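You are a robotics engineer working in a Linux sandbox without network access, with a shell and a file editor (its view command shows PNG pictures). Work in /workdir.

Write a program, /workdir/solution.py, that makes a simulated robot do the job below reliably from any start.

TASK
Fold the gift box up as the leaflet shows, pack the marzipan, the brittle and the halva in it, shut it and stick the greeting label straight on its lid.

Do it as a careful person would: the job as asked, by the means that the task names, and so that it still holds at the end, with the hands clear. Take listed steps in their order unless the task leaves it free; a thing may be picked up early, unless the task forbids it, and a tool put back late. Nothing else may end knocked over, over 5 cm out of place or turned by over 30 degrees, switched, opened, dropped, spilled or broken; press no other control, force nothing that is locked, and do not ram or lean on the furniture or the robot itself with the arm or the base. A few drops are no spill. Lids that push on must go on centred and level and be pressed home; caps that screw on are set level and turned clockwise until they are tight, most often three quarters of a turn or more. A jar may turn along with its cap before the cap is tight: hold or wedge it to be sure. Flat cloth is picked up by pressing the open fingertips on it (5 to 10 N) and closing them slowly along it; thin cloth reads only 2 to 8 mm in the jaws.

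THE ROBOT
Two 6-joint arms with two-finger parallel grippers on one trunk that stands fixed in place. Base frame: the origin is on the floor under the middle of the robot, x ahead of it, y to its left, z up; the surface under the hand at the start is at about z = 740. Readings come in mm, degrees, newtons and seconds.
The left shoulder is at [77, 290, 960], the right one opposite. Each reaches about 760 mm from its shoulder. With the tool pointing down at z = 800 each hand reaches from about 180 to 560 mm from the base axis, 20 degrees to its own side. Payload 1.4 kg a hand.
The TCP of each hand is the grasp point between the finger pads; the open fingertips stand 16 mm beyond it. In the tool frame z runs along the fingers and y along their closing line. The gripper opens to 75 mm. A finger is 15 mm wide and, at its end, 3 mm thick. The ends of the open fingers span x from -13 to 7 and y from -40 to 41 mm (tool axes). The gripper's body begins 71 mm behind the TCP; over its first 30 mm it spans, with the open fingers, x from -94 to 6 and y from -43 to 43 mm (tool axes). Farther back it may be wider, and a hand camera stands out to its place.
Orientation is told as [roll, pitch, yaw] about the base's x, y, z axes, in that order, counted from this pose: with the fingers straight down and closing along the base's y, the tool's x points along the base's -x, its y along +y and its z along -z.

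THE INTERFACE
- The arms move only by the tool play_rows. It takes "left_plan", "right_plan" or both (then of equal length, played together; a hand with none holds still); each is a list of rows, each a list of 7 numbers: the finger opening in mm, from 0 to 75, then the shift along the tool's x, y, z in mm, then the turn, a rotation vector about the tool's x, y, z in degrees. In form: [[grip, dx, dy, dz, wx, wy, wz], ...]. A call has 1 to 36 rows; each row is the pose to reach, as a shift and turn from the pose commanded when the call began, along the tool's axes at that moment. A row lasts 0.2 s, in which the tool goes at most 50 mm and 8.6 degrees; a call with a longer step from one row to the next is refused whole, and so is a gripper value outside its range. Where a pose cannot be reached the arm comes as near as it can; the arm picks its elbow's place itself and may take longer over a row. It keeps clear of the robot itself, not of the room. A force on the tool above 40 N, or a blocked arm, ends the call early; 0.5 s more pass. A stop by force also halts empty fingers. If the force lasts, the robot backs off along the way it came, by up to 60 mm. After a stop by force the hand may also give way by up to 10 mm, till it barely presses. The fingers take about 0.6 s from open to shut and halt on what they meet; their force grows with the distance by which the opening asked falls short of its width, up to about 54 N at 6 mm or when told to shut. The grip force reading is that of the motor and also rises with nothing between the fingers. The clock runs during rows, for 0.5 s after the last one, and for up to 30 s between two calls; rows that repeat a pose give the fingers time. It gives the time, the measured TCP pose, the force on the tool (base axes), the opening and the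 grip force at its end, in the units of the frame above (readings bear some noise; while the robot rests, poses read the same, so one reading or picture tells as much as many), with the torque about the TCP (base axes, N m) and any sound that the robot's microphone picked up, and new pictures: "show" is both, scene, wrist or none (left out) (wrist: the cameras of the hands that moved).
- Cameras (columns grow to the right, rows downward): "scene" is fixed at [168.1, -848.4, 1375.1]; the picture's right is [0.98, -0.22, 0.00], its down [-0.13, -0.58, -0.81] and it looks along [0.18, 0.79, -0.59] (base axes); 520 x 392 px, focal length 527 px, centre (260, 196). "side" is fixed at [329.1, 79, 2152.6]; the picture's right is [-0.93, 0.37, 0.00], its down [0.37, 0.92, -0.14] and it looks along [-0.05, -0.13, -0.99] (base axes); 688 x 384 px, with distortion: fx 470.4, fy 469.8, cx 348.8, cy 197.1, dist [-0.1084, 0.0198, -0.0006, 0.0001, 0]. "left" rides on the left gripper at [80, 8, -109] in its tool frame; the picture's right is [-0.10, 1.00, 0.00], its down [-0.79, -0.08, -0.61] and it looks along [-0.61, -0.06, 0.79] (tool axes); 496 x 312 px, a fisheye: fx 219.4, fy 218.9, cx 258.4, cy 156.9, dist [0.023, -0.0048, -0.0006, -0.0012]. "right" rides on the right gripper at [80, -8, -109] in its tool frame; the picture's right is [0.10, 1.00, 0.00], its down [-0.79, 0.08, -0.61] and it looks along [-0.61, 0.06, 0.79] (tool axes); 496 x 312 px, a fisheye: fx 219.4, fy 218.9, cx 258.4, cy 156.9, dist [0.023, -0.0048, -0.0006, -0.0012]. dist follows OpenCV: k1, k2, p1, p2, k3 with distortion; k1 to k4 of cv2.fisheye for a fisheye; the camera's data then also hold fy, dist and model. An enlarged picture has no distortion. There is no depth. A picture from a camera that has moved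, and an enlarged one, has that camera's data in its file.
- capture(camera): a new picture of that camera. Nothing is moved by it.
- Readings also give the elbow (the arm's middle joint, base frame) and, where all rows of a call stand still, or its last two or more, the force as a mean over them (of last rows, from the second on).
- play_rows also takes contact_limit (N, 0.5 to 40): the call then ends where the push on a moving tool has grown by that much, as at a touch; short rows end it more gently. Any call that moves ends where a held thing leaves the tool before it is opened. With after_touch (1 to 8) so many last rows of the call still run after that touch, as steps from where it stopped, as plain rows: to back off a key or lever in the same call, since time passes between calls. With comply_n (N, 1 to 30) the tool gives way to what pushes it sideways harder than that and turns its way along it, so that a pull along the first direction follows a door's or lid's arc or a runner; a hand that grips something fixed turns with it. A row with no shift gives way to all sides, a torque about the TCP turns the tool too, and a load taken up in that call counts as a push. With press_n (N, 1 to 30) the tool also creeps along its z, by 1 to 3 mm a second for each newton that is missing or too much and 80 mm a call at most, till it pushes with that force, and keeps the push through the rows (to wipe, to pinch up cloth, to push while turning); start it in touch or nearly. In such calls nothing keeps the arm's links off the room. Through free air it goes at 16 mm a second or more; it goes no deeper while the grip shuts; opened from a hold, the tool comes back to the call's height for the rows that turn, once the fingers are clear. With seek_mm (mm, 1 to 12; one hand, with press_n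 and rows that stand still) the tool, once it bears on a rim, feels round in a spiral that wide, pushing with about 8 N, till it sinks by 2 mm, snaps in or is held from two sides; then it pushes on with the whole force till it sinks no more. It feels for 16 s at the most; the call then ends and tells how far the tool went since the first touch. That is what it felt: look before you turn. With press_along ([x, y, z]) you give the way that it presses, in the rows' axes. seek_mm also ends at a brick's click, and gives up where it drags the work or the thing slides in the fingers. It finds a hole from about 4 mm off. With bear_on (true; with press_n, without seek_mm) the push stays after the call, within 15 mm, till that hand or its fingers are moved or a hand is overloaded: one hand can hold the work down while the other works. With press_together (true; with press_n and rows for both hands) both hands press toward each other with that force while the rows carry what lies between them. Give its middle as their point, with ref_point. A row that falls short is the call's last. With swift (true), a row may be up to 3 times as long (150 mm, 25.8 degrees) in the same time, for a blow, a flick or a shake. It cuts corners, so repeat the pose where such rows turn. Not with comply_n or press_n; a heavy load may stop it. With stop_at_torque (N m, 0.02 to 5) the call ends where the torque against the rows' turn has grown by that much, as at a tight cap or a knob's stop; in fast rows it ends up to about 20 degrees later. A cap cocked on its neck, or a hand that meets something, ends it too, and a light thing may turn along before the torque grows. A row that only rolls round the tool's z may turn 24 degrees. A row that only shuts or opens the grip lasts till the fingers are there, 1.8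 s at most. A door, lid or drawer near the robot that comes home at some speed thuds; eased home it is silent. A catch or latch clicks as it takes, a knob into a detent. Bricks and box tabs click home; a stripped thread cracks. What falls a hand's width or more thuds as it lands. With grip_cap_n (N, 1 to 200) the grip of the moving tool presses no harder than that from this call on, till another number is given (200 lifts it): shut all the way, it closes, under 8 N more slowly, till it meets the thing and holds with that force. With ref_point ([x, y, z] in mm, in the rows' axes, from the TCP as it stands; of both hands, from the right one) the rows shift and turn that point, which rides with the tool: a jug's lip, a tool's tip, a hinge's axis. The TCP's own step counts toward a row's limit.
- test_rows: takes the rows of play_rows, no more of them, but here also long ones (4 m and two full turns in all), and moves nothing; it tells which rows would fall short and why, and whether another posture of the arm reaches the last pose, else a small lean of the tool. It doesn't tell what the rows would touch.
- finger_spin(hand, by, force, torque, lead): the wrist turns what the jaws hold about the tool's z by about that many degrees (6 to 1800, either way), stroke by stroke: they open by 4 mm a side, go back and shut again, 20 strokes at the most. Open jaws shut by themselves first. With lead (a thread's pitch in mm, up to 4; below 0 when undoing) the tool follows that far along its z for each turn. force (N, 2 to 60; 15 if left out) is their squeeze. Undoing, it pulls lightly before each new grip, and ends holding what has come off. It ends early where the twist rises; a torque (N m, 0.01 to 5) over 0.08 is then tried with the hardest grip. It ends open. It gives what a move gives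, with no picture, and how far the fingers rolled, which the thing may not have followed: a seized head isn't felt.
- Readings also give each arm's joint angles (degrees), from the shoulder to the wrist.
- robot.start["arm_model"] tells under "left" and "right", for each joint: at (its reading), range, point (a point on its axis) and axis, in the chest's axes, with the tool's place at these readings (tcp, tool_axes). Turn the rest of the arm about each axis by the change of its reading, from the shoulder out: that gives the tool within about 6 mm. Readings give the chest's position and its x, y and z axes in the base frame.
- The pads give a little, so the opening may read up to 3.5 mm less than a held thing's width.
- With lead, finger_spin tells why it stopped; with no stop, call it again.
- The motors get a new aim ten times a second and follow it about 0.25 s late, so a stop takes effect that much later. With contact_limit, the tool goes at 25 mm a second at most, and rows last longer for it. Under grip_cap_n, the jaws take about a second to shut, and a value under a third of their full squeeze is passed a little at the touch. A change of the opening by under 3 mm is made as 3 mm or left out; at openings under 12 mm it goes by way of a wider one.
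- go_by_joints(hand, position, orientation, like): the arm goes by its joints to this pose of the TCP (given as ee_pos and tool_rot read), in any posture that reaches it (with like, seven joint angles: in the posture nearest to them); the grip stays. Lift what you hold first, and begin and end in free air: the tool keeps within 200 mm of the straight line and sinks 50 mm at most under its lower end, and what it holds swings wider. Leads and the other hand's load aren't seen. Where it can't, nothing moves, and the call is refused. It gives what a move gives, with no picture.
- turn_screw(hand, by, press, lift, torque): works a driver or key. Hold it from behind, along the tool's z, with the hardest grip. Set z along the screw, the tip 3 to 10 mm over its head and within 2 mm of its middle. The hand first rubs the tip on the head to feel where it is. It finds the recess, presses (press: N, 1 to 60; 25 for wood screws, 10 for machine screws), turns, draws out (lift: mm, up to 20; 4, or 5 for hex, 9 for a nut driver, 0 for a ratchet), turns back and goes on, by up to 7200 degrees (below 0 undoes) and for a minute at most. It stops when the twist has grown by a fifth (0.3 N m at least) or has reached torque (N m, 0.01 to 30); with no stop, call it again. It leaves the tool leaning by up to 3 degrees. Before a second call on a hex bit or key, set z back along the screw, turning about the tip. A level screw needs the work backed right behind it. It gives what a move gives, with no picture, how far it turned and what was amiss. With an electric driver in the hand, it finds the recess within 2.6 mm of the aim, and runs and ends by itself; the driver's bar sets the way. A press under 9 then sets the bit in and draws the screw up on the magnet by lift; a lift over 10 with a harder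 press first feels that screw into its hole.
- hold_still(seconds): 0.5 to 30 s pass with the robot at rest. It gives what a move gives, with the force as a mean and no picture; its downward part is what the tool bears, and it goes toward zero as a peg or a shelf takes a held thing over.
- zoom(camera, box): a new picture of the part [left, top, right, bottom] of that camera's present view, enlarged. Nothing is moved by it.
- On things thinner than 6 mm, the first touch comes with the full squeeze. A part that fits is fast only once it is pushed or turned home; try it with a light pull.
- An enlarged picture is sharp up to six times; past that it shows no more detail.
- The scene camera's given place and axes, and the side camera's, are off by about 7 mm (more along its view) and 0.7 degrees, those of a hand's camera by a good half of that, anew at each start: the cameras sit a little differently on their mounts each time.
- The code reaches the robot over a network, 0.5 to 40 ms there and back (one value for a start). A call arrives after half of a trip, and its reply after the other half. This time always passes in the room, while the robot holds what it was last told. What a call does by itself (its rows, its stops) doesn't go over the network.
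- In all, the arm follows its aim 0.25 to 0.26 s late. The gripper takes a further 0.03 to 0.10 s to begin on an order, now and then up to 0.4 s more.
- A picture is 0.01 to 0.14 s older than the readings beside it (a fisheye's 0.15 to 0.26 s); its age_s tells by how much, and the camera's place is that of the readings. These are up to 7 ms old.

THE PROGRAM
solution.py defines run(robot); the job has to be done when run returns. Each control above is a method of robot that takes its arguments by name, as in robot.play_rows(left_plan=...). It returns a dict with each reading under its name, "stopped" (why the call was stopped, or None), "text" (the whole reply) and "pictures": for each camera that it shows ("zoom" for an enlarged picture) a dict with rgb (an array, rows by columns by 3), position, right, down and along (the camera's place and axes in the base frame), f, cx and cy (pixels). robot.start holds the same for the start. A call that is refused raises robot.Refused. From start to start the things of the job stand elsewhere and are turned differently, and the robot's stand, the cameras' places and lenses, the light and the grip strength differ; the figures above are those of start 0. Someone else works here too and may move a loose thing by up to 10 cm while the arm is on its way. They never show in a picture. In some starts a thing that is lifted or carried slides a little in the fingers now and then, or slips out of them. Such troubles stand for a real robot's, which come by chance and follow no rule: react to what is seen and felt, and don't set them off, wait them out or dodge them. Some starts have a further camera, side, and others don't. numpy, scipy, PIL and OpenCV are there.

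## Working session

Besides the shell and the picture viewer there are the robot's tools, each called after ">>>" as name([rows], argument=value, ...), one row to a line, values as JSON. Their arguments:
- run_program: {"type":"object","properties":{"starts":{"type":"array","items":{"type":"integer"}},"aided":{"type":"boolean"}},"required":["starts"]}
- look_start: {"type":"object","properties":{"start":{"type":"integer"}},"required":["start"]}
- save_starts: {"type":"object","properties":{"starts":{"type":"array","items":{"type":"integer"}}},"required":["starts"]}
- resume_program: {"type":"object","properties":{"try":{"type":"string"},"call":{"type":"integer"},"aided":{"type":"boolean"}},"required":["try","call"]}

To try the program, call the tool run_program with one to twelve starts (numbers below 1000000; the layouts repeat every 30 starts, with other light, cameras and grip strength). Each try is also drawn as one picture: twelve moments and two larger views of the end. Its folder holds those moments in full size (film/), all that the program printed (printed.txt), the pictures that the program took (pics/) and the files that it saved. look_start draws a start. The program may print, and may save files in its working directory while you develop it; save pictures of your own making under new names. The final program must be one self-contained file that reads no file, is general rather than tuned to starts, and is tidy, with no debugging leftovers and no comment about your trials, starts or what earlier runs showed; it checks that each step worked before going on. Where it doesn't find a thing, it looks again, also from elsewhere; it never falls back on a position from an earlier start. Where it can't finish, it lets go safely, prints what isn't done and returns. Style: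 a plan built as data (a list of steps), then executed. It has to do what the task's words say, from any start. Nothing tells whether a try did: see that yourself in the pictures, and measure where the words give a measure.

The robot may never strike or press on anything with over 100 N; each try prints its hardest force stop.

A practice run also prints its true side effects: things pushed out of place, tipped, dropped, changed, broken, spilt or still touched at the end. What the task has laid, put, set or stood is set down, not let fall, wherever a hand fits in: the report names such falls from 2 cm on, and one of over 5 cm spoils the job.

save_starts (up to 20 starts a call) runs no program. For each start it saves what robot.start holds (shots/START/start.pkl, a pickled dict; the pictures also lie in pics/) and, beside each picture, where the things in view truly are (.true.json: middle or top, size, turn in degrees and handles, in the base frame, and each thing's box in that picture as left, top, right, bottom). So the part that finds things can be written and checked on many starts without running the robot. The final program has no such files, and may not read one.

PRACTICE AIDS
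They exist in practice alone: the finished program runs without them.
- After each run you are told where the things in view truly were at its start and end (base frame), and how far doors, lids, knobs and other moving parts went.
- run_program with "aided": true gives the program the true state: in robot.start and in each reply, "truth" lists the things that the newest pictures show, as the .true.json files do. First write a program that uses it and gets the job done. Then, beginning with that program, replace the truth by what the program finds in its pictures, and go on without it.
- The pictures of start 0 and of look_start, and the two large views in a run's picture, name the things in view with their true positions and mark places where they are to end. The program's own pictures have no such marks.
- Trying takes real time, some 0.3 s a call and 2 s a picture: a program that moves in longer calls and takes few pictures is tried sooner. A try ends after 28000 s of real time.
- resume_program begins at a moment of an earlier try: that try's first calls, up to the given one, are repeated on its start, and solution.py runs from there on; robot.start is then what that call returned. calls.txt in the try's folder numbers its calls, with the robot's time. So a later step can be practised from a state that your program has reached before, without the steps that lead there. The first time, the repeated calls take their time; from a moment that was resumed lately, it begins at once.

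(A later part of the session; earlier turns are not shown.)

```bash
cd /workdir; cat dev/fold.py dev/side.py
```

```text
def prising(length,start,squeeze,top):
    """The way of a pad that lifts a flap by its edge: distance from the hinge, height, squeeze, and press on the table."""
    edge=length*sincos(start)[1]-2; way=[(edge,0,0,4),(edge,0,squeeze,4),(edge,0,squeeze,4),(edge,0,squeeze,0)]
    for a in np.linspace(start,top,9)[1:]:
        below=max(length*sincos(start)[0],np.interp(a,(22,55),(0,15)))
        way.append((length*sincos(a)[1]-2,length*sincos(a)[0]-below,squeeze*np.interp(a,(0,45,65),(1,.7,.1)),0))
    return way
EAR_REACH=500
class Fold(Placing):
    def pads(s,x,way,lean=14,**k):
        """Moves both outer finger pads alike; way: (y, z, squeeze, press). Returns where the pads are in the box frame."""
        pad={h:[1,S[h]*OPEN/2,15] for h in H}
        s.follow({h:[(at([x,S[h]*y,z+s.floor[h]],hand(h,lean),pad[h]),OPEN,[0,-S[h]*f,-fz]) for y,z,f,fz in way] for h in H},**k)
        return {h:tf(inv(s.frame[h])@s.arm[h].pose(),pad[h]) for h in H}
    def prise(s,x,root,length,top=40):
        """Lifts two opposite flaps off the table by squeezing their edges between the hands' pads."""
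        edge=root+length; s.floor={h:0 for h in H}
        s.aim(OPEN,**{h:[at([x,S[h]*(edge+12),z],hand(h,14),[1,S[h]*OPEN/2,15]) for z in (90,28)] for h in H})
        p=s.pads(x,[(edge+12,12,0,0),(edge+12,-1.5,0,0),(edge+12,-1.5,0,4)],hold=1); s.floor={h:p[h][2]+1.5 for h in H}
        s.pads(x,[(edge-2,-1.5,0,4),(edge-2,-1.5,9,4)],mm=5,hold=1)
        arc=[(root+length*sincos(a)[1]-2,length*sincos(a)[0]-3,9*(1-a/70),0) for a in (6,12,20,30,top)]
        s.pads(x,[(edge-2,-1.5,9,0)]+arc,mm=5,hold=10)
        s.pads(x,[(arc[-1][0]+4,arc[-1][1]-6,0,0),(edge+12,20,0,0)],mm=12,hold=2)
    def ear_grip(s,h,wall,ear=58,slant=38,out=32,along=38,side=0):
        """The tool's pose (box frame) with a back ear between the pads, the fingers slanted in the ear's plane."""
        u,w=np.array([0,S[h],0.]),np.array([1,0,0.]); si,co=sincos(slant); name='earB'+LR[h]
        return frames({'back':wall,name:ear})[name]@at([XW+along,S[h]*(YEAR+out),side],axes(-(co*u+si*w),si*u-co*w),[1,0,15])
    def flat_place(s):
        """The nearest place for the flat blank where both hands reach its back ears and have room there; None if it lies there."""
        now=np.array([*s.B[:2,3],yaw_of(s.B)]); shifts=np.array([(x,y,a) for x in range(-120,41,10) for y in range(-120,121,10) for a in range(-30,31,5)])
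        places=now+shifts; far=places[:,0]+300*sincos(places[:,2])[1]+65*np.abs(sincos(places[:,2])[0]); still=np.flatnonzero(~shifts.any(1))[0]
        cost=np.linalg.norm(shifts*[1,1,3],axis=1)*.3+4*np.maximum(0,np.where(shifts.any(1),16,3)-s.clearance(places,ROOM['flat']))
        cost+=5*np.maximum(0,far-max(far[still],545))+5*np.maximum(0,s.least_x-20-places[:,0])
        for h in H:
            ear=places[:,:2]+np.c_[np.cross([0,0,1],np.c_[sincos(places[:,2])[::-1]+(0*far,)])[:,:2]]*S[h]*140+np.c_[sincos(places[:,2])[::-1]]*90
            cost+=5*np.maximum(0,np.linalg.norm(ear-[60,S[h]*300],axis=1)-EAR_REACH)
        best=np.argmin(cost)
        return None if best==still else planar(*places[best],CARD_Z)
    def drag_blank(s):
        """Draws the flat blank, under the fingertips of both hands, to where its back wall can be raised."""
        for _ in range(3):
            s.survey(); place=s.flat_place()
            if place is None: return
            print('   drag to',ints([*place[:2,3],yaw_of(place)]))
            pad={h:at([-20,S[h]*90,HALF_T],hand(h,12,-15)) for h in H}; way=inv(s.B)@place; s.aim(**{h:[up(pad[h],70),up(pad[h],25)] for h in H})
            def pull(h):
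                d=(s.frame[h]@way@pad[h]-s.frame[h]@pad[h])[:3,3]; return d/max(10,np.linalg.norm(d))*3-[0,0,5]
            s.move(mm=8,hold=2,**{h:[(s.frame[h]@pad[h],0),(s.frame[h]@pad[h],0,[0,0,-5])] for h in H})
            s.move(mm=200,deg=90,hold=2,**{h:[(s.frame[h]@interp(np.eye(4),way,t)@pad[h],0,pull(h)) for t in np.linspace(0,1,24)] for h in H})
            s.frame={h:s.frame[h]@way for h in H}; s.B=place; s.follow({h:[(pad[h],0),(up(pad[h],50),0)] for h in H})
    def prise_back_ears(s):
        s.prise(88,YEAR,56.8); s.ang.update(earBL=16,earBR=16); s.look(*H,scan=dict(earBL=(0,40),earBR=(0,40)))
    def raise_back(s):
        """Takes the back wall by both ears, stands it up and carries the blank to the working place by it."""
        s.place=s.best_place('walls',390,415); s.place=s.B if s.place is None else s.place; print('   to',ints([*s.place[:2,3],yaw_of(s.place)]))
        arc=[(YEAR+56.8*sincos(a)[1],56.8*sincos(a)[0]-15,0,0) for a in (22,30,40,50,58)]
        s.pads(88,[(YEAR+63,4,0,0)]+arc,mm=8,hold=1)
        def first(h,wall,out=32): return s.ear_grip(h,wall,58,0,out,28)
        s.follow({h:[(first(h,0,38),14),(first(h,0),14),(first(h,0),0)] for h in H},hold=2); s.gripping('an ear',*H)
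        start={h:up(s.frame[h],-2) for h in H}; way=inv(s.B)@s.place
        def carried(h,t): return start[h]@interp(np.eye(4),way,t)
        s.move(mm=10,hold=2,**{h:[(carried(h,.5*(a/48)**2)@first(h,a),0) for a in (8,16,24,32,40,48)] for h in H})
        for h in H:
            a,b=carried(h,.5)@first(h,48),carried(h,.5)@s.ear_grip(h,48)
            s.move(mm=10,hold=2,**{h:[(a,16),(b,16),(b,16),(b,0)]}); s.gripping('an ear',h)
        s.move(mm=10,hold=2,**{h:[(carried(h,.5+.5*t)@s.ear_grip(h,48+38*t),0) for t in (.2,.4,.6,.8,1)] for h in H})
        s.B=s.place; s.frame={h:carried(h,1) for h in H}; s.ang.update(back=86,earBL=58,earBR=58)
    def crease_back(s):
        """The left hand clamps its ear flat, the right pushes the other flat; then the left folds the wall far over, so that it stays upright."""
        def flat(wall,out=33,along=40,side=0): return s.ear_grip('left',wall,0,62,out,along,side)@planar(0,0,180)
        def aside(h,y=180,z=110): return at([0,S[h]*y,z],hand(h,28,-10,-10))
        def release(h):
            s.holding={OTHER[h]}; s.ang['earB'+LR[h]]=34
            s.follow({h:[(s.ear_grip(h,86),26),(s.ear_grip(h,86),26),(s.ear_grip(h,86,out=70,along=70),26),(aside(h),OPEN)]},mm=20,deg=7,hold=3)
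            s.look(h,scan={'back':(60,100),'earB'+LR[h]:(15,60)},moved=(15,15,5))
        release('left'); wall=s.ang['back']; s.ang['earBL']=2
        s.follow({'left':[(flat(wall,75,85,18),OPEN),(flat(wall,62,55,18),OPEN),(flat(wall,33,34,16),OPEN)]},mm=14,deg=7,hold=1)
        s.follow({'left':[(flat(wall,33,34,16*t),max(10,OPEN*t)) for t in (.7,.4,.1,0)]+[(flat(wall),10),(flat(wall),0)]},mm=8,hold=3); s.gripping('the ear','left')
        release('right'); way=s.stroke('right','earBR',[(s.ang['earBR']+22,8,-36,90),(-4,8,-36,90)],(XW+28,-YEAR-40),1)
        s.follow({'right':[(up(way[0][0],70),0)]},mm=25,deg=7); s.follow({'right':[way[0][:2]]+way}); s.wait(5)
        s.follow({'right':[way[0][:2],(up(way[0][0],70),0),(at([-20,-250,160],hand('right',15,0,60)),0)]},mm=25,deg=7)
        s.follow({'left':[(flat(a),0) for a in (95,105,115,125,135,143)]},hold=1); s.wait(8)
        s.follow({'left':[(flat(a),0) for a in (130,115,100,87)]+[(flat(87),60),(flat(87,side=12),60),(flat(87,70,80,12),60),(aside('left',z=140),OPEN)]},mm=15,deg=7)
        s.holding=set(); s.ang.update(back=80,earBL=8,earBR=10); s.survey(back=(0,100),earBL=(0,60),earBR=(0,60),lid=(0,40))
    def lift_front(s):
        """Prises the front wall off the table with a finger pad, while the left hand pins the base right behind it."""
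        h='right'; gap=46; s.hold('left',(19,12),hand('left',41,-6,90),14)
        def pad(r,z,f=0,fz=0,y=-48): return at([-XW-r,y,z],hand(h,0,-18,90),[1,gap/2,15]),gap,[f,.35*f,-fz]
        s.aim(gap,right=[pad(74,90,y=-110)[0],pad(74,28)[0]])
        for _ in range(3):
            s.follow({h:[pad(74,12),pad(74,-1.5),pad(74,-1.5,0,4)]},hold=1); floor=max(-3,tf(inv(s.frame[h])@s.arm[h].pose(),[1,gap/2,15])[2])
            s.follow({h:[pad(r,floor+z,f,fz) for r,z,f,fz in prising(62.4,s.ang['front'],7,68)]},mm=6,hold=12)
            s.follow({h:[pad(50,32),pad(76,30)]},hold=3); s.look(h,scan=dict(front=(0,60)))
            if s.ang['front']>24: return
        raise Trouble('the front wall did not lift')
    def crease_front(s):
        h='right'; way=s.stroke(h,'front',[(s.ang['front']+5,14,-28,90),(90,32,-22,75),(115,38,-18,45),(146,40,-15,20)],(-XW-46,-28))
        s.follow({h:[(up(back_off(way[0][0],8),-6)@planar(0,22,0),0)]+way+[(*way[-1][:2],way[-1][2]*1.6)]})
        s.wait(8)
        s.follow({h:[w[:2] for w in way[::-2][:4]]+[(at((-100,-40,60),hand(h,28,-18,80)),0),(at((-90,-90,120),hand(h,20,-5,80)),0)]},mm=18)
        s.let_go('left'); s.ang.update(front=80); s.survey(front=(0,100),earFR=(0,40))
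        if s.ang['front']<70: raise Trouble('the front wall does not stand')
    def crease_ear(s,h,wall):
        """Swings an ear far in, stroking it downward so that its wall stays upright. A finger of the other hand keeps the wall from tipping inward."""
        ear='ear'+wall+LR[h]; sign=1 if wall=='B' else -1; keys=EAR_KEYS[wall]; spots=[(sign*(XW+z),S[h]*(YEAR+42)) for z in (26,28,22,10)]
        if h in s.holding: s.let_go(h); s.home(h)
        s.hold(OTHER[h],(sign*5,-S[h]*45),hand(OTHER[h],25,0,90),14,OPEN)
        way=s.stroke(h,ear,[(s.ang[ear]-15,*keys[0][1:])]+keys[1:],spots); first=way[0][0]
        if wall=='B':
            s.aim(**{h:[at((10,S[h]*190,z),hand(h,45,-15)) for z in (120,75)]}); way=[(at((82,S[h]*172,54),hand(h,45,-4)),0)]+way
        else: s.aim(**{h:[back_off(first,90),back_off(first,45)]})
        s.follow({h:way}); s.wait(6)
        leave=s.stroke(h,ear,[keys[3],keys[2],(62,*keys[2][1:])],[spots[3],spots[3],spots[2]])
        s.follow({h:[w[:2] for w in leave]+[(back_off(leave[-1][0],80),0)]},mm=18)
        s.ang[ear]=80; s.survey(**{ear:(0,100)})
EAR_KEYS=dict(F=[(0,14,-18,90),(45,22,-18,70),(95,40,-10,35),(147,48,-6,20)],B=[(0,45,0,0),(45,48,-6,0),(95,48,-24,0),(149,42,-44,0)])
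ROOT=(YTOP+YIN)/2
def side_angles(h,outer,fold):
    top=np.interp(fold,(0,65,90),(0,25,90)); return {'outer'+LR[h]:outer,'top'+LR[h]:top,'inner'+LR[h]:2*fold-top}
def on_flap(h,outer,fold,r=42,off=0):
    """Distance from the middle and height of a spot on the outside of a side flap's inner wall, r from its crease."""
    p=tf(frames(side_angles(h,outer,fold))['inner'+LR[h]],[0,S[h]*(YIN+r),-HALF_T-off])
    return abs(p[1]),p[2]
class Sides(Fold):
    def lift_side(s,h):
        """Prises up a side flap's edge, then takes hold of it and raises the flap, while the other hand pins the base."""
        gap=40; n=LR[h]
        if h in s.holding: s.let_go(h); s.home(h)
        if OTHER[h] not in s.holding: s.hold(OTHER[h],(-7,-S[h]*42),Rz(-S[h]*12)@hand(OTHER[h],26,0,90),16,56)
        def pad(u,z,f=0,fz=0,lean=14,pitch=0,gap=gap): return at([-8,S[h]*u,z],hand(h,lean,pitch),[1,S[h]*gap/2,15]),gap,[0,-S[h]*f,-fz]
        s.aim(gap,**{h:[pad(240,110)[0],pad(240,30)[0]]})
        s.follow({h:[pad(240,12),pad(240,-1.5),pad(240,-1.5,0,4)]},hold=1); floor=max(-3,tf(inv(s.frame[h])@s.arm[h].pose(),[1,S[h]*gap/2,15])[2])
        if floor>8: raise Trouble('the finger does not get down beside the flap')
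        way=[pad(ROOT+r,floor+z,f,fz) for r,z,f,fz in prising(63.7,0,7,68)]
        s.follow({h:way+[pad(ROOT+18,42,1,0,10,-12),pad(ROOT+6,42,1,0,6,-24),pad(ROOT-8,40,1,0,0,-25,30)]},mm=6); s.wait(2)
        def grip(outer,gap=0): return pad(YW+68*sincos(outer)[1]+2+gap/4,68*sincos(outer)[0]+34,0,0,0,-25,gap)
        s.follow({h:[grip(0,14),grip(0)]},hold=2,kw=dict(grip_cap_n=20)); s.gripping('the side flap',h)
        s.follow({h:[grip(a) for a in (15,30,45,60,75,90)]}); s.wait(3)
        s.follow({h:[grip(70),grip(52),grip(52,36),grip(52,36),(up(grip(52,36)[0],55),36),pad(205,135,0,0,10,-25,20)]},mm=18,kw=dict(grip_cap_n=200))
        s.ang.update(side_angles(h,42,15))
    def hold_side_wall(s,h):
        """Takes the box by a finished side wall and holds it down on the table."""
        T=at([-12,S[h]*95,30],hand(h,0,-27)); s.aim(40,**{h:[up(T,110),up(T,60)]})
        s.follow({h:[(T,40),(T,0)]},hold=2,kw=dict(grip_cap_n=30)); s.gripping('the side wall',h)
        s.follow({h:[(T,0,[0,0,-13])]},hold=1); s.holding.add(h)
    def hold_back_wall(s,h):
        """Takes this side's back ear and sets it down on the base, so that the back wall stands upright."""
        def grip(wall): return frames({'back':wall})['back']@inv(frames({'back':90})['back'])@at([20,S[h]*97,20],hand(h,0,-36))
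        s.let_go(h); first=grip(s.ang['back']); s.aim(40,**{h:[back_off(first,110),back_off(first,65)]})
        s.follow({h:[(first,40),(first,0)]},hold=2,kw=dict(grip_cap_n=25)); s.gripping('the ear',h)
        s.follow({h:[(grip(80),0),(grip(90),0),(grip(90),0,[0,0,-7])]},hold=1); s.holding.add(h); s.ang['back']=90
    def jaws(s,h,upper,lower,force=(0,0),x=-4):
        """A waypoint with the two fingertips at these places (distance from the middle, height), pushing inward and down."""
        out,rise=lower[0]-upper[0],upper[1]-lower[1]; gap=np.hypot(out,rise)
        return at([x,S[h]*upper[0],upper[1]],hand(h,np.degrees(np.arctan2(rise,out)),-27),[1,-S[h]*gap/2,15]),gap,[0,-S[h]*force[0],-force[1]]
    def roll_side(s,h):
        """Stands a side's outer wall up with the lower finger, and folds the inner wall over the ears with the upper."""
        def cradle(outer,fold,height,off=0):
            upper=on_flap(h,outer,fold,42,off); return s.jaws(h,upper,(max(YW+4,upper[0]+40),height))
        way=[s.jaws(h,*k) for k in (((208,130),(222,127)),((208,70),(222,67)),((180,72),(200,62)),((150,78),(184,52)))]
        way+=[cradle(*k) for k in ((56,28,50),(72,28,46),(86,28,43))]
        way+=[s.jaws(h,*k) for k in (((68,80),(101,38),(0,1)),((64,64),(100,30),(0,2)),((59,46),(101,22),(0,2)),((58,30),(101,17),(0,2)),((66,17),(101,14),(0,2)),((76,13),(101,13),(0,3)))]
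        T=at([-4,S[h]*95,13],hand(h,0,-27)); s.bot.heard.clear()
        s.follow({h:way},mm=7); s.follow({h:[(T,16,[0,0,-3]),(T,0,[0,0,-3])]},hold=6); s.wait(2); print(s.arm[h].gap)
        if not 6<s.arm[h].gap<13: raise Trouble('the side wall is not folded over the ears')
        s.ang.update({'outer'+LR[h]:90,'top'+LR[h]:87,'inner'+LR[h]:92,'earF'+LR[h]:90,'earB'+LR[h]:90})
    def lock_side(s,h):
        """Unless the tabs have clicked, the other hand stops the inner wall at its foot, and this one presses them into their slots."""
        o=OTHER[h]; T=s.arm[h].goal
        if s.bot.heard.count('click')>1:
            s.holding.add(h); s.let_go(h); s.let_go(o); s.ang.update(front=88,back=88); s.survey(); return
        s.move(mm=8,hold=3,**{h:[(T,16),(T,16),(up(T,24),16),(up(T,24),0)]}); s.let_go(o); s.holding={h}; s.ang.update({'top'+LR[h]:65,'inner'+LR[h]:115})
        def stop(u,z,f=0,gap=12,x=-20): return at([x,S[h]*(u-8),z-9],hand(o,50,-17),[1,-S[h]*gap/2,15]),gap,[0,S[h]*f/10,-f]
        def top(u,z,gap=0,f=0): return at([-4,S[h]*u,z],hand(h,0,-27)),gap,[0,0,-f]
        s.aim(12,**{o:[stop(-60,140,x=-55)[0],stop(30,85)[0],stop(50,45)[0]]})
        s.follow({o:[stop(72,18),stop(87,15),stop(87,11),stop(87,11,10)]},mm=6,hold=2); s.holding={o}
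        s.follow({h:[top(98,44,18),top(98,44,18),top(98,80,18),top(97,82)]},hold=2,kw=dict(grip_cap_n=200))
        s.follow({o:[stop(87,11,10,21)]},hold=2); s.look(h,must=False)
        s.follow({h:[top(93.5,67),top(93.5,67,0,4)]},mm=5,hold=1)
        for f,gap in ((14,25),(17,29),(20,33),(22,37)):
            s.follow({h:[top(93.5,65,0,f)]},hold=2); s.follow({o:[stop(87,11,10,gap)]},hold=3)
            if s.bot.heard.count('click')>1: break
        s.wait(.5); s.holding=set()
        s.follow({h:[top(93.5,66),top(93.5,90),top(150,150)],o:[stop(87,11,0,gap),stop(70,22),stop(30,85),stop(-60,140,x=-55)]},mm=15)
        if 'click' not in s.bot.heard: raise Trouble('the tabs did not click')
        s.ang.update({'top'+LR[h]:87,'inner'+LR[h]:92,'front':88,'back':88}); s.survey()
```

```bash
cd /workdir; cat dev/pack.py dev/lid.py dev/label.py dev/steps.py
```

```text
SLOT=dict(marzipan=(56,-13),brittle=(-51,13),halva=(5,0))
class Pack(Sides):
    def spot(s,name):
        """Looks for a sweet with the left hand's camera, first where it was last seen. Returns how far it is from there."""
        v=s.view('left'); old=s.sweets[name]; T,share,shown=fit_block(v,name,old,(12,12,5,.01,.01,10))
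        if share*shown<.6:
            T,score=find_block(v,name,BOARD_Z-3,(old[0,3]-180,old[0,3]+180),(old[1,3]-180,old[1,3]+180))
            if score<.4: return np.inf
            T,share,shown=fit_block(v,name,T,(12,12,5,.01,.01,10)); T=T@planar(0,0,180*(T[:3,0]@old[:3,0]<0))
            if share*shown<.5: return np.inf
        print('   spot',name,f'{share:.2f} {shown:.2f}',ints(T[:3,3]-old[:3,3]))
        s.sweets[name]=T; return np.linalg.norm(T[:2,3]-old[:2,3])+np.linalg.norm(logR(T[:3,:3]@old[:3,:3].T))
    def sweet_grip(s,name):
        """The best way for the left hand to take a sweet, in the sweet's frame, and the width between the jaws."""
        options=[]; length,width,_=SIZE[name]
        for turn in (0,180,90,270)[:4 if length<OPEN-12 else 2]:
            for pitch in (-32,-22,-42):
                for lean in (0,-7,7,-13,13):
                    G=planar(0,0,turn)@at([-4,0,3.5+abs(lean)*.35],hand('left',lean,pitch)); T=s.sweets[name]@G
                    miss=max(s.posture('left',up(T,z))[1] for z in (0,60))
                    cost=abs(lean)+abs(pitch+32)*.8+miss*25+3*max(0,25-s.room([up(T,40)],60)[0])+.4*max(0,170-tf(T,[100,0,-120])[0])+turn%180/2
                    options.append((cost,len(options),G,length if turn%180 else width))
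                    if miss<.5: break
        return min(options)[2:]
    def shut(s,h,force):
        """Closes the jaws with no more than this force, and waits till they have come to rest."""
        s.move(hold=2,kw=dict(grip_cap_n=force),**{h:(s.arm[h].goal,0)})
        for _ in range(8):
            gap=s.arm[h].gap; s.bot.take(s.robot.hold_still(seconds=.5))
            if gap-s.arm[h].gap<.4: break
    def trimmed(s,h,T):
        """The pose to ask for so as to get to T, given how the hand now lies off its aim."""
        return T_(np.eye(3),-np.clip(s.bot.err(h),-7,7))@T
    def pick(s,name):
        """Takes a sweet off its board. Returns its pose in the tool's frame."""
        h='left'
        for _ in range(4):
            G,width=s.sweet_grip(name); gap=min(OPEN,width+28); s.travel(h,up(s.sweets[name]@G,80),gap); off=s.spot(name)
            s.expect(off<np.inf,'the %s is not where it was'%name)
            if off>40: continue
            s.move(mm=15,hold=2,**{h:up(s.sweets[name]@G,38)})
            if s.spot(name)<10: break
        T=s.trimmed(h,s.sweets[name]@G); s.move(mm=10,hold=1,**{h:[up(T,20),(T,gap),(T,min(gap,width+14))]}); s.shut(h,5); print('   gap',s.arm[h].gap)
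        s.expect(abs(s.arm[h].gap-width)<5,'the %s is not in the jaws'%name)
        if width!=SIZE[name][1]:
            inward=np.r_[[60,300]-T[:2,3],0]; shift=T_(np.eye(3),inward*np.clip(1-510/np.linalg.norm(inward),0,.22)); s.sweets[name]=shift@s.sweets[name]
            s.move(mm=10,hold=2,**{h:[up(T,12),shift@up(T,12),shift@up(T,2)]}); s.release(h)
            return s.pick(name)
        held=inv(s.arm[h].pose())@s.sweets.pop(name); held[1,3]=0; s.bot.carrying=True
        s.move(mm=12,**{h:up(T,35)})
        return held
    def release(s,h):
        T=s.arm[h].goal; s.move(hold=3,kw=dict(grip_cap_n=200),**{h:(T,min(OPEN,s.arm[h].gap+8))}); s.move(mm=15,hold=2,**{h:[back_off(T,25),up(back_off(T,60),50)]})
    def pack(s,name):
        h='left'; length,width,height=SIZE[name]; y,lean=SLOT[name]; held=s.pick(name)
        if name=='halva': y=(s.packed['marzipan']-SIZE['marzipan'][1]/2+s.packed['brittle']+SIZE['brittle'][1]/2)/2
        def seat(held):
            R=hand(h,lean,-32); foot=tf(T_(R,[0,0,0])@held,corners((-length/2,-width/2,0),(length/2,width/2,0)))
            T=T_(R,[5,y,HALF_T]-np.r_[foot.mean(0)[:2],foot[:,2].min()]); T[0,3]-=max(0,tf(T,TIP)[0]-4)
            return T
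        s.travel(h,s.frame[h]@planar(-25,0,0,100)@seat(held),0,[slab(held,length,width)],mm=25); s.look(h)
        s.expect(abs(s.arm[h].gap-width)<5,'the %s has slipped out'%name)
        T,share,shown=fit_block(s.view(h),name,s.arm[h].pose()@held,(4,1,3,.5,4,2),(10,6,4,3)); print('   in hand',f'{share:.2f}',ints((inv(s.arm[h].pose()@held)@T)[:3,3]),ints(logR((inv(s.arm[h].pose()@held)@T)[:3,:3])))
        if share>.55: held=inv(s.arm[h].pose())@T
        T=s.frame[h]@seat(held); s.move(mm=12,hold=2,**{h:[up(T,95),up(T,70)]}); T=s.trimmed(h,T)
        s.move(mm=12,**{h:[up(T,60),up(T,14)]}); s.move(mm=5,hold=2,**{h:(T,0,[0,0,-1])}); s.bot.carrying=False; s.wait(.5)
        s.packed[name]=(inv(s.frame[h])@s.arm[h].pose()@held)[1,3]; s.release(h); s.lies(name)
WING_KEYS=[(0,45,0,0),(45,48,-6,0),(95,48,-26,0),(144,42,-46,0)]
class Lid(Pack):
    def tuck_grip(s,h,out=50,depth=38,**ang):
        """The tool's pose (box frame) with the tuck flap between the pads, the tips this deep below its edge."""
        return frames({**s.ang,**ang})['tuck']@at([300.6-depth,S[h]*out,0],Ry(90)@hand(h,15,0,90))
    def leave_tuck(s,h):
        if h in s.holding:
            s.holding.remove(h); s.follow({h:[(s.tuck_grip(h),44)]*3+[(s.tuck_grip(h,160,25),44)]},mm=20,kw=dict(grip_cap_n=200))
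    def hold_tuck(s,h):
        """Takes the upright lid by its tuck flap."""
        s.leave_tuck(OTHER[h]); s.travel(OTHER[h],s.home_pose(OTHER[h]),0); s.travel(h,s.frame[h]@s.tuck_grip(h,150,25),44); s.look(h,scan=dict(lid=(-3,25)))
        s.follow({h:[(s.tuck_grip(h),44),(s.tuck_grip(h),0)]},mm=15,hold=2,kw=dict(grip_cap_n=30)); s.gripping('the tuck flap',h)
        s.ang['lid']=0; s.follow({h:[(s.tuck_grip(h),0,[0,0,-3])]}); s.holding.add(h)
    def crease_wing(s,h):
        """Swings a wing of the lid far in, so that it stays square to the lid."""
        wing='wing'+LR[h]; spot=(XL+78,S[h]*(YWING+40)); way=s.stroke(h,wing,[(s.ang[wing]-20,45,0,0)]+WING_KEYS[1:],spot)
        s.travel(h,s.frame[h]@at((30,S[h]*190,140),hand(h,45,-8)),0); s.look(h,must=False)
        s.follow({h:[(at((82,S[h]*170,143),hand(h,45,0)),0)]+way}); s.wait(7)
        leave=s.stroke(h,wing,[WING_KEYS[3],WING_KEYS[2],(62,*WING_KEYS[2][1:])],spot)
        s.follow({h:[w[:2] for w in leave]+[(back_off(leave[-1][0],70),0)]},mm=18)
        s.ang[wing]=85; s.look(h,scan={wing:(0,110)},must=False)
    def pin_box(s,h):
        """Presses the box on the table by the top of a side wall, clear of the lid."""
        T=at([-44,S[h]*96.5,65.5],hand(h,22,-15)); s.travel(h,s.frame[h]@up(back_off(T,40),10),0); s.look(h)
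        s.follow({h:[(up(T,10),0),(T,0),(T,0,[0,0,-10])]},mm=8,hold=1); s.holding.add(h)
    def fold_tuck(s,h):
        """Turns the tuck flap well past square, with the lid leaning back to leave the hand room."""
        def grip(lid,tuck): return s.tuck_grip(h,lid=lid,tuck=tuck),0,[.014*tuck,0,0]
        s.follow({h:[grip(-.27*a,a) for a in range(0,121,12)]},hold=1); s.wait(4)
        s.follow({h:[grip(*k)[:2] for k in ((-18,100),(0,80),(18,64),(3,64))]}); s.ang.update(lid=0,tuck=64); s.holding.remove(h)
        s.follow({h:[(s.tuck_grip(h),30)]*3+[(s.tuck_grip(h,60,-40),30)]},mm=20,kw=dict(grip_cap_n=200)); s.wait(.5)
    def shut_lid(s,h):
        """Pinches the tuck flap toward the lid, swings the lid down till the flap is inside the front wall, and presses it home."""
        def pinch(lid,tuck,r,pitch,spare=0):
            F=frames(dict(back=90,lid=lid,tuck=tuck)); front=tf(F['tuck'],[XT+r,S[h]*32,-HALF_T]); R=hand(h,0,pitch,90)
            gap=(tf(inv(F['lid']),front)[2]+HALF_T)/abs(R[:,1]@F['lid'][:3,2])+spare
            return at(front,R,[1,np.sign(-R[0,1])*gap/2,15]),gap,1.5*(tuck>50)*R[:,2]
        def press(lid,pitch,gap,force=0):
            R=hand(h,0,pitch,90)
            return at(tf(frames(dict(back=90,lid=lid))['lid'],[XT-40,S[h]*32,-HALF_T]),R,[1,np.sign(R[0,1])*gap/2,15]),gap,[0,0,-force]
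        first=pinch(0,s.ang['tuck']-20,40,-10,28); s.travel(h,s.frame[h]@planar(0,S[h]*40,0,8)@first[0],first[1]); s.look(h,must=False,scan=dict(lid=(-12,18))); lid=s.ang['lid']
        s.follow({h:[first]+[pinch(*k) for k in ((lid,70,40,-8,30),(lid,95,40,-4,30),(lid+2,114,42,0,30),(lid+4,116,43,0),(20,118,45,0))]},mm=8,hold=1); s.wait(1)
        s.follow({h:[pinch(*k) for k in ((32,118,45,-6),(46,118,45,-17),(58,118,44,-28),(68,118,42,-34),(77,116,38,-36))]},mm=8,hold=1); s.wait(.5)
        s.follow({h:[press(78,-28,38,2),press(79,-14,50,2),press(80,0,62,2),press(90,0,62,2),press(90,0,62,9)]},mm=6,hold=3); s.wait(6)
        s.follow({h:[press(90,0,62),(up(press(90,0,62)[0],60),62)]},mm=10); s.let_go(OTHER[h])
        s.ang.update(lid=90,tuck=90,wingL=90,wingR=90); s.survey(lid=(0,92)); s.expect(s.ang['lid']>84,'the lid is not shut')
LID_TOP=64.6; LID_MIDDLE=1.8; PINCHED=11
class Label(Lid):
    def label_grip(s):
        """How the right hand can both take the label and lay it: the tool's pose at the pinched spot, with the label straight ahead."""
        def cost(G):
            take=s.label@planar(PINCHED-42.5,0,0)@T_(Ry(45),[0,0,0])@G; lay=s.B@T_(Ry(34),[-30,0,70])@G
            return sum(s.posture('right',T)[1] for T in (take,back_off(take,50),lay,up(lay,60)))
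        options=[(side,lean,at([0,0,0],Ry(-90)@hand('right',lean,0,side))) for side in (90,-90) for lean in range(-20,41,10)]
        return min(options,key=lambda o:10*cost(o[2])+abs(o[1])*.1+(o[0]<0))[2]
    def spot_label(s):
        """Looks for the label with the right hand's camera. Returns how far it is from where it was last seen."""
        v=s.view('right'); old=s.label; T,share,shown=fit_block(v,'label',old,(12,12,5,.01,.01,10))
        if share*shown<.6:
            T,share=find_label(v)
            if share<.5: return np.inf
        print('   label',f'{share:.2f} {shown:.2f}',ints(T[:3,3]-old[:3,3]))
        s.label=T; return np.linalg.norm(T[:2,3]-old[:2,3])+abs(yaw_of(inv(old)@T))
    def take_label(s):
        """Pinches the end of the label that stands over the feeder's edge, and peels it off."""
        h='right'; gap=36; s.let_go('left'); s.park('left')
        def pinch(x=0,z=0): return s.label@T_(Ry(45),[PINCHED-41+x,0,z])@s.pinch
        for _ in range(4):
            s.pinch=s.label_grip(); s.travel(h,back_off(pinch(0,15),70),gap); off=s.spot_label()
            s.expect(off<np.inf,'the label is not where it was')
            if off>40: continue
            s.move(mm=15,hold=2,**{h:back_off(pinch(),35)})
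            if s.spot_label()<10: break
        s.move(mm=10,hold=2,**{h:s.trimmed(h,pinch())}); s.shut(h,25); s.wait(1)
        s.move(mm=8,hold=2,**{h:[pinch(-6,8),pinch(-25,25),pinch(-45,75)]})
    def stick_label(s):
        """Holds the label over the lid till the left hand's camera sees it straight, lays it down from its far end and pins it."""
        h='right'; free=85-PINCHED; end=np.array([LID_MIDDLE+42.5,0,LID_TOP])
        def held(tilt,slope,rise=0):
            si,co=sincos(slope); return T_(Ry(tilt),end+[-free*co*(1-((tilt-slope)/170)**2),0,rise+free*si])@s.pinch
        tilt=next((a for a in (28,33,38) if s.in_reach(h,s.frame[h]@held(a,0))),44); F=s.frame[h]; print('   tilt',tilt)
        s.travel(h,F@held(tilt,tilt,45),0,[np.array([(0,0,90.)])])
        s.travel('left',s.frame['left']@back_off(at([20,5,95],hand('left',32,0,90)),65),0)
        for _ in range(5):
            s.move(mm=10,hold=2,**{h:F@held(tilt,tilt,16)}); s.look('left')
            L,share,shown=fit_block(s.view('left'),'label',s.frame['left']@at(end+[0,0,12],Ry(tilt+4),[42.5,0,0]),(8,8,6,4,6,5),(22,14,8,4,3))
            L=inv(s.frame['left'])@L; tip=tf(L,[42.5,0,0]); turn=np.degrees(np.arctan2(-L[0,1],L[1,1]))
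            print(f'   {share:.2f} {shown:.2f}',tip-end,logR(L[:3,:3]),s.label_truth())
            s.expect(share*shown>.45,'the label is not in the jaws')
            if np.linalg.norm(tip-end-[0,0,12])<2.5 and abs(turn)<1: break
            F=F@planar(*end[:2],0,end[2]+12)@inv(planar(*tip[:2],turn,tip[2]))
        s.move(mm=5,hold=2,**{h:[F@held(tilt,a) for a in np.linspace(tilt,9,5)]})
        P=at([18,8,LID_TOP],hand('left',35,0,90)); s.follow({'left':[(up(P,25),0),(P,0),(P,0,[0,0,-7])]},hold=3); s.holding={'left'}
        T=held(tilt,9); s.move(hold=4,kw=dict(grip_cap_n=200),**{h:(F@T,12)})
        s.move(mm=5,**{h:(F@planar(-28,0,0)@T,12)}); s.move(mm=20,**{h:(F@planar(-40,-30,0,50)@T,12)}); s.travel(h,s.home_pose(h),OPEN)
    def smooth_label(s):
        """Presses the label on all along its length."""
        way=[]; s.holding=set()
        for x in np.linspace(36,-36,6):
            P=at([LID_MIDDLE+x,0,LID_TOP],hand('left',20,0,90)); way+=[(up(P,10),0),(P,0),(P,0,[0,0,-8]),(P,0,[0,0,-8]),(P,0),(up(P,10),0)]
        s.follow({'left':[(up(inv(s.frame['left'])@s.arm['left'].goal,10),0)]+way+[(up(P,60),0)]}); s.survey()
class Job(Label): pass
STEPS=[('find_blank',),('calibrate',),('find_things',),('drag_blank',),('prise_back_ears',),('raise_back',),('crease_back',),('lift_front',),('crease_front',),
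 ('crease_ear','right','F'),('crease_ear','right','B'),('crease_ear','left','F'),('crease_ear','left','B'),
 ('slide_box','right',370,420),('lift_side','right'),('hold_back_wall','left'),('roll_side','right'),('lock_side','right'),
 ('slide_box','left',370,420),('hold_side_wall','right'),('lift_side','left'),('roll_side','left'),('lock_side','left'),
 ('slide_box','lid',372,385),('park','right'),('pack','marzipan'),('pack','brittle'),('pack','halva'),
 ('hold_tuck','left'),('crease_wing','right'),('hold_tuck','right'),('crease_wing','left'),('pin_box','left'),('fold_tuck','right'),('shut_lid','right'),
 ('take_label',),('stick_label',),('smooth_label',)]
```

```bash
cd /workdir; cat dev/drv.py dev/dry.py dev/tchk.py dev/sh2.py dev/vv.py
```

```text
_print=print; _log=[]
def print(*a,**k):
    if LOUD: _print(*a,**k)
    with open('log.txt','a') as f: _print(*a,**k,file=f)
LOUD=0
def ints(v): return ','.join(f'{x:.0f}' for x in v)
SHORT={'front wall':'front','back wall':'back','lid':'lid','tuck flap':'tuck'}
for s_,n_ in (('left','L'),('right','R')):
    SHORT.update({s_+' outer wall':'outer'+n_,s_+' wall top':'top'+n_,s_+' inner wall':'inner'+n_,s_+' front ear':'earF'+n_,s_+' back ear':'earB'+n_,s_+' lid wing':'wing'+n_})
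class Rec:
    def __init__(s,robot,n):
        s._r=robot; s.start=robot.start; s.Refused=robot.Refused; s.n=n; s.things={}; s.fresh={}; s.eat(robot.start)
    def eat(s,r):
        for t in r.get('truth',[]):
            s.things[t['name']]=t
            if 'now' in t and t['name'][9:] in SHORT: s.fresh[SHORT[t['name'][9:]]]=t['now']
    def __getattr__(s,n):
        def f(**k):
            if n=='play_rows': s.fresh={}
            r=getattr(s._r,n)(**k); s.n+=1; s.eat(r)
            if 'heard' in r: print('   HEARD',s.n,repr(r['heard']))
            return r
        return f
class Dev(Job):
    def check_things(s):
        T=s.robot.things
        for n,P in {**s.sweets,'greeting label':s.label}.items():
            if n in T: print('   ',n[:4],ints([*(P[:2,3]-T[n]['centre'][:2]),(yaw_of(P)-T[n]['yaw']+45)%90-45]),end='')
        print()
    def rel(s,name,turn=0):
        t=s.robot.things.get(name)
        if not t: return ''
        D=inv(s.true_B())@planar(*t['centre'][:2],t['yaw']+turn,t['centre'][2]); return ints([*D[:3,3],yaw_of(D),t['tilt']])
    def label_truth(s): return s.rel('greeting label',90)
    def lies(s,name): s.view('left'); print('   lies',s.rel(name),round(s.packed[name]))
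    def view(s,camera):
        v=super().view(camera); s.views.append((s.step,camera,v.p,v.C,{h:(a.pose(),a.gap) for h,a in s.arm.items()},dict(s.robot.things))); return v
    def true_B(s):
        t=s.robot.things.get('gift box')
        if not t: return s.B
        return planar(*t['centre'][:2],t['yaw']+90,CARD_Z)
    def seen(s,hs,f):
        r=s.robot; D=inv(s.true_B())@f.B if r.things else np.eye(4); bad=[f'{n}={f.ang[n]:.0f}({a:.0f})' for n,a in r.fresh.items() if abs(a-f.ang[n])>5]
        if bad or not f.sound() or f.share<.75 or np.linalg.norm(D[:2,3])>9 or VERBOSE:
            print(f'  look#{len(s.log)}',''.join(h[0] for h in hs),f.count,f'{f.share:.2f} d{ints([*D[:2,3],yaw_of(D)])}',*bad,*[ints(e[:3]) for e in f.errors if VERBOSE])
        s.log.append(dict(step=s.step,views=[(v.p,v.C,v.pivot,v.error) for v in f.views],hs=hs,hands={h:(a.pose(),a.gap) for h,a in s.arm.items()},B0=s.B,ang0=dict(s.ang),B=f.B,ang=dict(f.ang),shifts=f.shifts,true=dict(r.fresh),trueB=s.true_B() if r.things else None))
    def peek(s,name='',cam='scene',size=210,at=(10,0,60)):
        p=s.cams.get(cam) or s.robot.capture(camera=cam)['pictures'][cam]; s.cams[cam]=p
        m=tf(s.B,at); u=project(p,m); w=size*p['f']/np.linalg.norm(m-p['position']); hh,ww=p['rgb'].shape[:2]
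        r=s.robot.zoom(camera=cam,box=[int(v) for v in (max(0,u[0]-w),max(0,u[1]-w*.7),min(ww,u[0]+w),min(hh,u[1]+w*.7))])
        s.peeks.append((f'{s.step} {name}',r['pictures']['zoom']['rgb']))
    def state(s,names=None): return ' '.join(f'{n}={a:.0f}' for n,a in s.ang.items() if abs(a)>9 and n not in s.robot.fresh and names is None).upper()+' '+ ' '.join(f'{n}={a:.0f}' for n,a in sorted(s.robot.fresh.items()) if (abs(a)>4 if names is None else n in names))
    def follow(s,ways,**k):
        n=max(map(len,ways.values()))
        if not TRACE or n<=TRACE[0] or not s.step.startswith(TSTEP): return super().follow(ways,**k)
        for i in range(0,n,TRACE[0]):
            r=super().follow({h:w[i:i+TRACE[0]] or w[-1:] for h,w in ways.items()},**k); [s.robot.capture(camera=c) for c in list(s.cams)+list(ways)]
            print('   ',i,ints([*s.true_B()[:2,3],yaw_of(s.true_B()),s.robot.things['gift box']['tilt']]),s.state(TRACE[1:]).split('  ')[-1],*[f'{ints(tf(inv(s.frame[h])@s.arm[h].pose(),TIP))} e{ints(s.frame[h][:3,:3].T@s.bot.err(h))}' for h in ways])
            if TPEEK: s.peek(str(i),**TPEEK)
        return r
    def wait(s,seconds):
        super().wait(seconds)
        if PEEK and seconds>=PEEK: s.peek('wait',**WPEEK); [s.robot.capture(camera=c) for c in WCAM]; [s.robot.capture(camera=c) for c in s.cams]; print('   held',ints([*s.true_B()[:2,3],yaw_of(s.true_B())]) if s.robot.things else '',s.state(WATCH),*[f'e{ints(s.bot.err(h))}' for h in H])
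def drive(robot,steps,resume=None):
    """steps: names of Dev methods with arguments; resume: (run, index of the last step done)"""
    if resume:
        d=pickle.load(open(f'/workdir/runs/{resume[0]}/state{resume[1]}.pkl','rb')); s=Dev.__new__(Dev); s.robot=Rec(robot,d.pop('n')); s.robot.things=d.pop('things')
        s.bot=Bot.__new__(Bot); s.bot.robot=s.robot; s.bot.r=robot.start; s.bot.heard=[]; s.arm=s.bot.arm={}
        for h,v in d.pop('arm').items():
            a=s.arm[h]=Arm.__new__(Arm); a.__dict__.update(v); a.K=Kin.__new__(Kin); a.K.__dict__.update(v['K'])
        s.__dict__.update(d); s.ang.update(FIX)
    else: s=Dev(Rec(robot,0)); s.cams={c:p for c,p in robot.start['pictures'].items() if c not in H}
    open('log.txt','w').close(); s.log=[]; s.peeks=[]; s.views=[]; trail=[]; play=s.bot.play
    def logged(ways,**k):
        trail.extend((s.step,h,s.B,w[0],w[1],dict(s.ang),s.frame[h],s.robot.n,[(ways[g][min(i,len(ways[g])-1)][:2] if g in ways else (a.goal,a.grip)) for g,a in s.arm.items() if g!=h][0]) for h,v in ways.items() for i,w in enumerate(v)); return play(ways,**k)
    s.bot.play=logged
    try:
        for i,(name,*args) in enumerate(steps):
            if resume and i<=resume[1]: continue
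            s.step=f'{i}{name}'; getattr(s,name)(*args); t=s.robot.things.get('gift box')
            print(i,name,*args,'@',s.robot.n,ints([*t['centre'][:2],t['yaw']+90,t['tilt']]) if t else '',s.state())
            d={k:v for k,v in s.__dict__.items() if k not in ('robot','bot','arm','log','peeks','views')}
            pickle.dump({**d,'n':s.robot.n,'things':s.robot.things,'arm':{h:a.__dict__|{'K':a.K.__dict__} for h,a in s.arm.items()}},open(f'state{i}.pkl','wb'))
        _print('DONE',s.step,s.robot.n,'label',s.label_truth(),*[s.rel(n) for n in SWEETS])
    except (Trouble,robot.Refused) as e: print('TROUBLE',s.step,e); _print('TROUBLE',s.step,s.robot.n,e); s.peek('trouble'); [s.view(h) for h in H]
    finally: pickle.dump((s.log,s.peeks),open('log.pkl','wb')); pickle.dump(s.views,open('views.pkl','wb')); pickle.dump(trail,open('trail.pkl','wb'))
WATCH=None; WPEEK={}; WCAM=(); VERBOSE=0; PEEK=3; FIX={}; TRACE=None; TPEEK=None; TSTEP=""
"""dry run of solution.py (a resumed build) on an ideal robot; leaves a trail in runs/dry"""
import os,sys,collections
os.makedirs('/workdir/runs/dry',exist_ok=True); os.chdir('/workdir/runs/dry'); exec(open('/workdir/solution.py').read())
class Mock:
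    class Refused(Exception): pass
    start={}
    def __getattr__(s,n): return lambda **k: collections.defaultdict(float,stopped=None)
def take(s,r):
    s.r=r; return r
_play=Bot.play
def play(s,ways,**k):
    r=_play(s,ways,**k)
    for h in ways: a=s.arm[h]; a.q=a.qc-a.load-a.dead*a.lag()*.7; a.gap=max(a.grip,3)
    return r
Bot.take=take; Bot.play=play
Dev.spot=lambda *a:0; fit_block=lambda v,n,T,*a:(T,1,1); Dev.look=Dev.view=Dev.peek=Dev.expect=Dev.wait=lambda *a,**k:None
Dev.in_reach=lambda *a:True; Dev.spot_label=lambda *a:0; LOUD=1; TRACE=None; exec(os.environ.get('X','')); run(Mock())
exec(open('/workdir/dev/geo.py').read())
import os
run=sorted(glob.glob('/workdir/runs/*'),key=os.path.getmtime)[-1] if sys.argv[1]=='-' else glob.glob(f'/workdir/runs/{sys.argv[1]}*')[0]
trail=pickle.load(open(run+'/trail.pkl','rb')); lim=float(os.environ.get('L',5)); out={}; last={}; Q={}
for step,h,B,T,g,ang,E,n,(To,go) in trail:
    if len(sys.argv)>2 and not any(step.startswith(a) for a in sys.argv[2:]): continue
    if h in last and np.abs(last[h]-T).max()<.01: continue
    last[h]=T; Q[h]=reach(h,T,Q.get(h))[0]; pp=parts(h,T,g,Q[h]); tip=tf(inv(E)@T,TIP)
    far={k:(P[np.linalg.norm(P-tf(T,TIP),axis=1)>g/2+32] if k[0]=='f' else P) for k,P in pp.items()}
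    c=clear(far,E,ang,lim=lim)
    if np.linalg.norm(T[:3,3]-To[:3,3])<220:
        d=hh(pp,parts(h,To,go))
        if d[0]<16: c['HH']=d[0]
    for k,v in c.items():
        key=(step,h[0],k.replace('f+','f').replace('f-','f'))
        if key not in out or v<out[key][0]: out[key]=(v,n,tip)
cur=None
for (step,h,k),(v,n,tip) in out.items():
    if step!=cur: print('\n'+step,end=': '); cur=step
    print(f"{h} {k}={v}@{n}({','.join(str(int(x)) for x in tip)})",end='; ')
exec(open('/workdir/dev/lib.py').read())
import os
def getrun(a): return sorted(glob.glob('/workdir/runs/*'),key=os.path.getmtime)[-1] if a=='-' else glob.glob(f'/workdir/runs/{a}*')[0]
def views_of(e): return [View(p,C,[(*e['hands'][h],h==c) for h in H],pv[:3,3],er[[0,3]]) for c,(p,C,pv,er) in zip(e['hs'],e['views'])]
if __name__=='__main__':
    log,peeks=pickle.load(open(getrun(sys.argv[1])+'/log.pkl','rb')); ims=[]; W=int(os.environ.get('W',400))
    for a in sys.argv[2:]:
        if a[0]=='p':
            for i in (eval(f'[{a[1:]}]') if a[1:] else range(len(peeks))): ims.append((f'p{i} {peeks[i][0]}',(255*(peeks[i][1]/255.)**.7).astype(np.uint8)))
        else:
            for i in eval(f'[{a}]'):
                e=log[i]
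                for v,E in zip(views_of(e),e['shifts']): ims.append((f"{i} {e['step']}",draw_edges(v,E@e['B'],e['ang'],max(1,W/496))))
    out=[]
    for n,a in ims:
        a=cv2.resize(a,(W,int(a.shape[0]*W/a.shape[1])),interpolation=cv2.INTER_AREA); cv2.putText(a,n,(3,14),0,.5,(255,255,0),1,cv2.LINE_AA); out.append(a)
    save('a.png',tile(out,min(len(out),int(os.environ.get('N',4)))))
exec(open('/workdir/dev/sh2.py').read().split("if __name__")[0])
V=pickle.load(open(getrun(sys.argv[1])+'/views.pkl','rb')); W=int(os.environ.get('W',400))
ims=[cv2.putText(cv2.resize(V[i][2]['rgb'],(W,W*V[i][2]['rgb'].shape[0]//V[i][2]['rgb'].shape[1]),interpolation=cv2.INTER_AREA),f'{i} {V[i][0]}',(3,14),0,.5,(255,255,0),1,cv2.LINE_AA) for i in (eval(f'[{sys.argv[2]}]') if len(sys.argv)>2 else range(len(V)))]
save('a.png',tile(ims,min(len(ims),int(os.environ.get('N',4)))))
```

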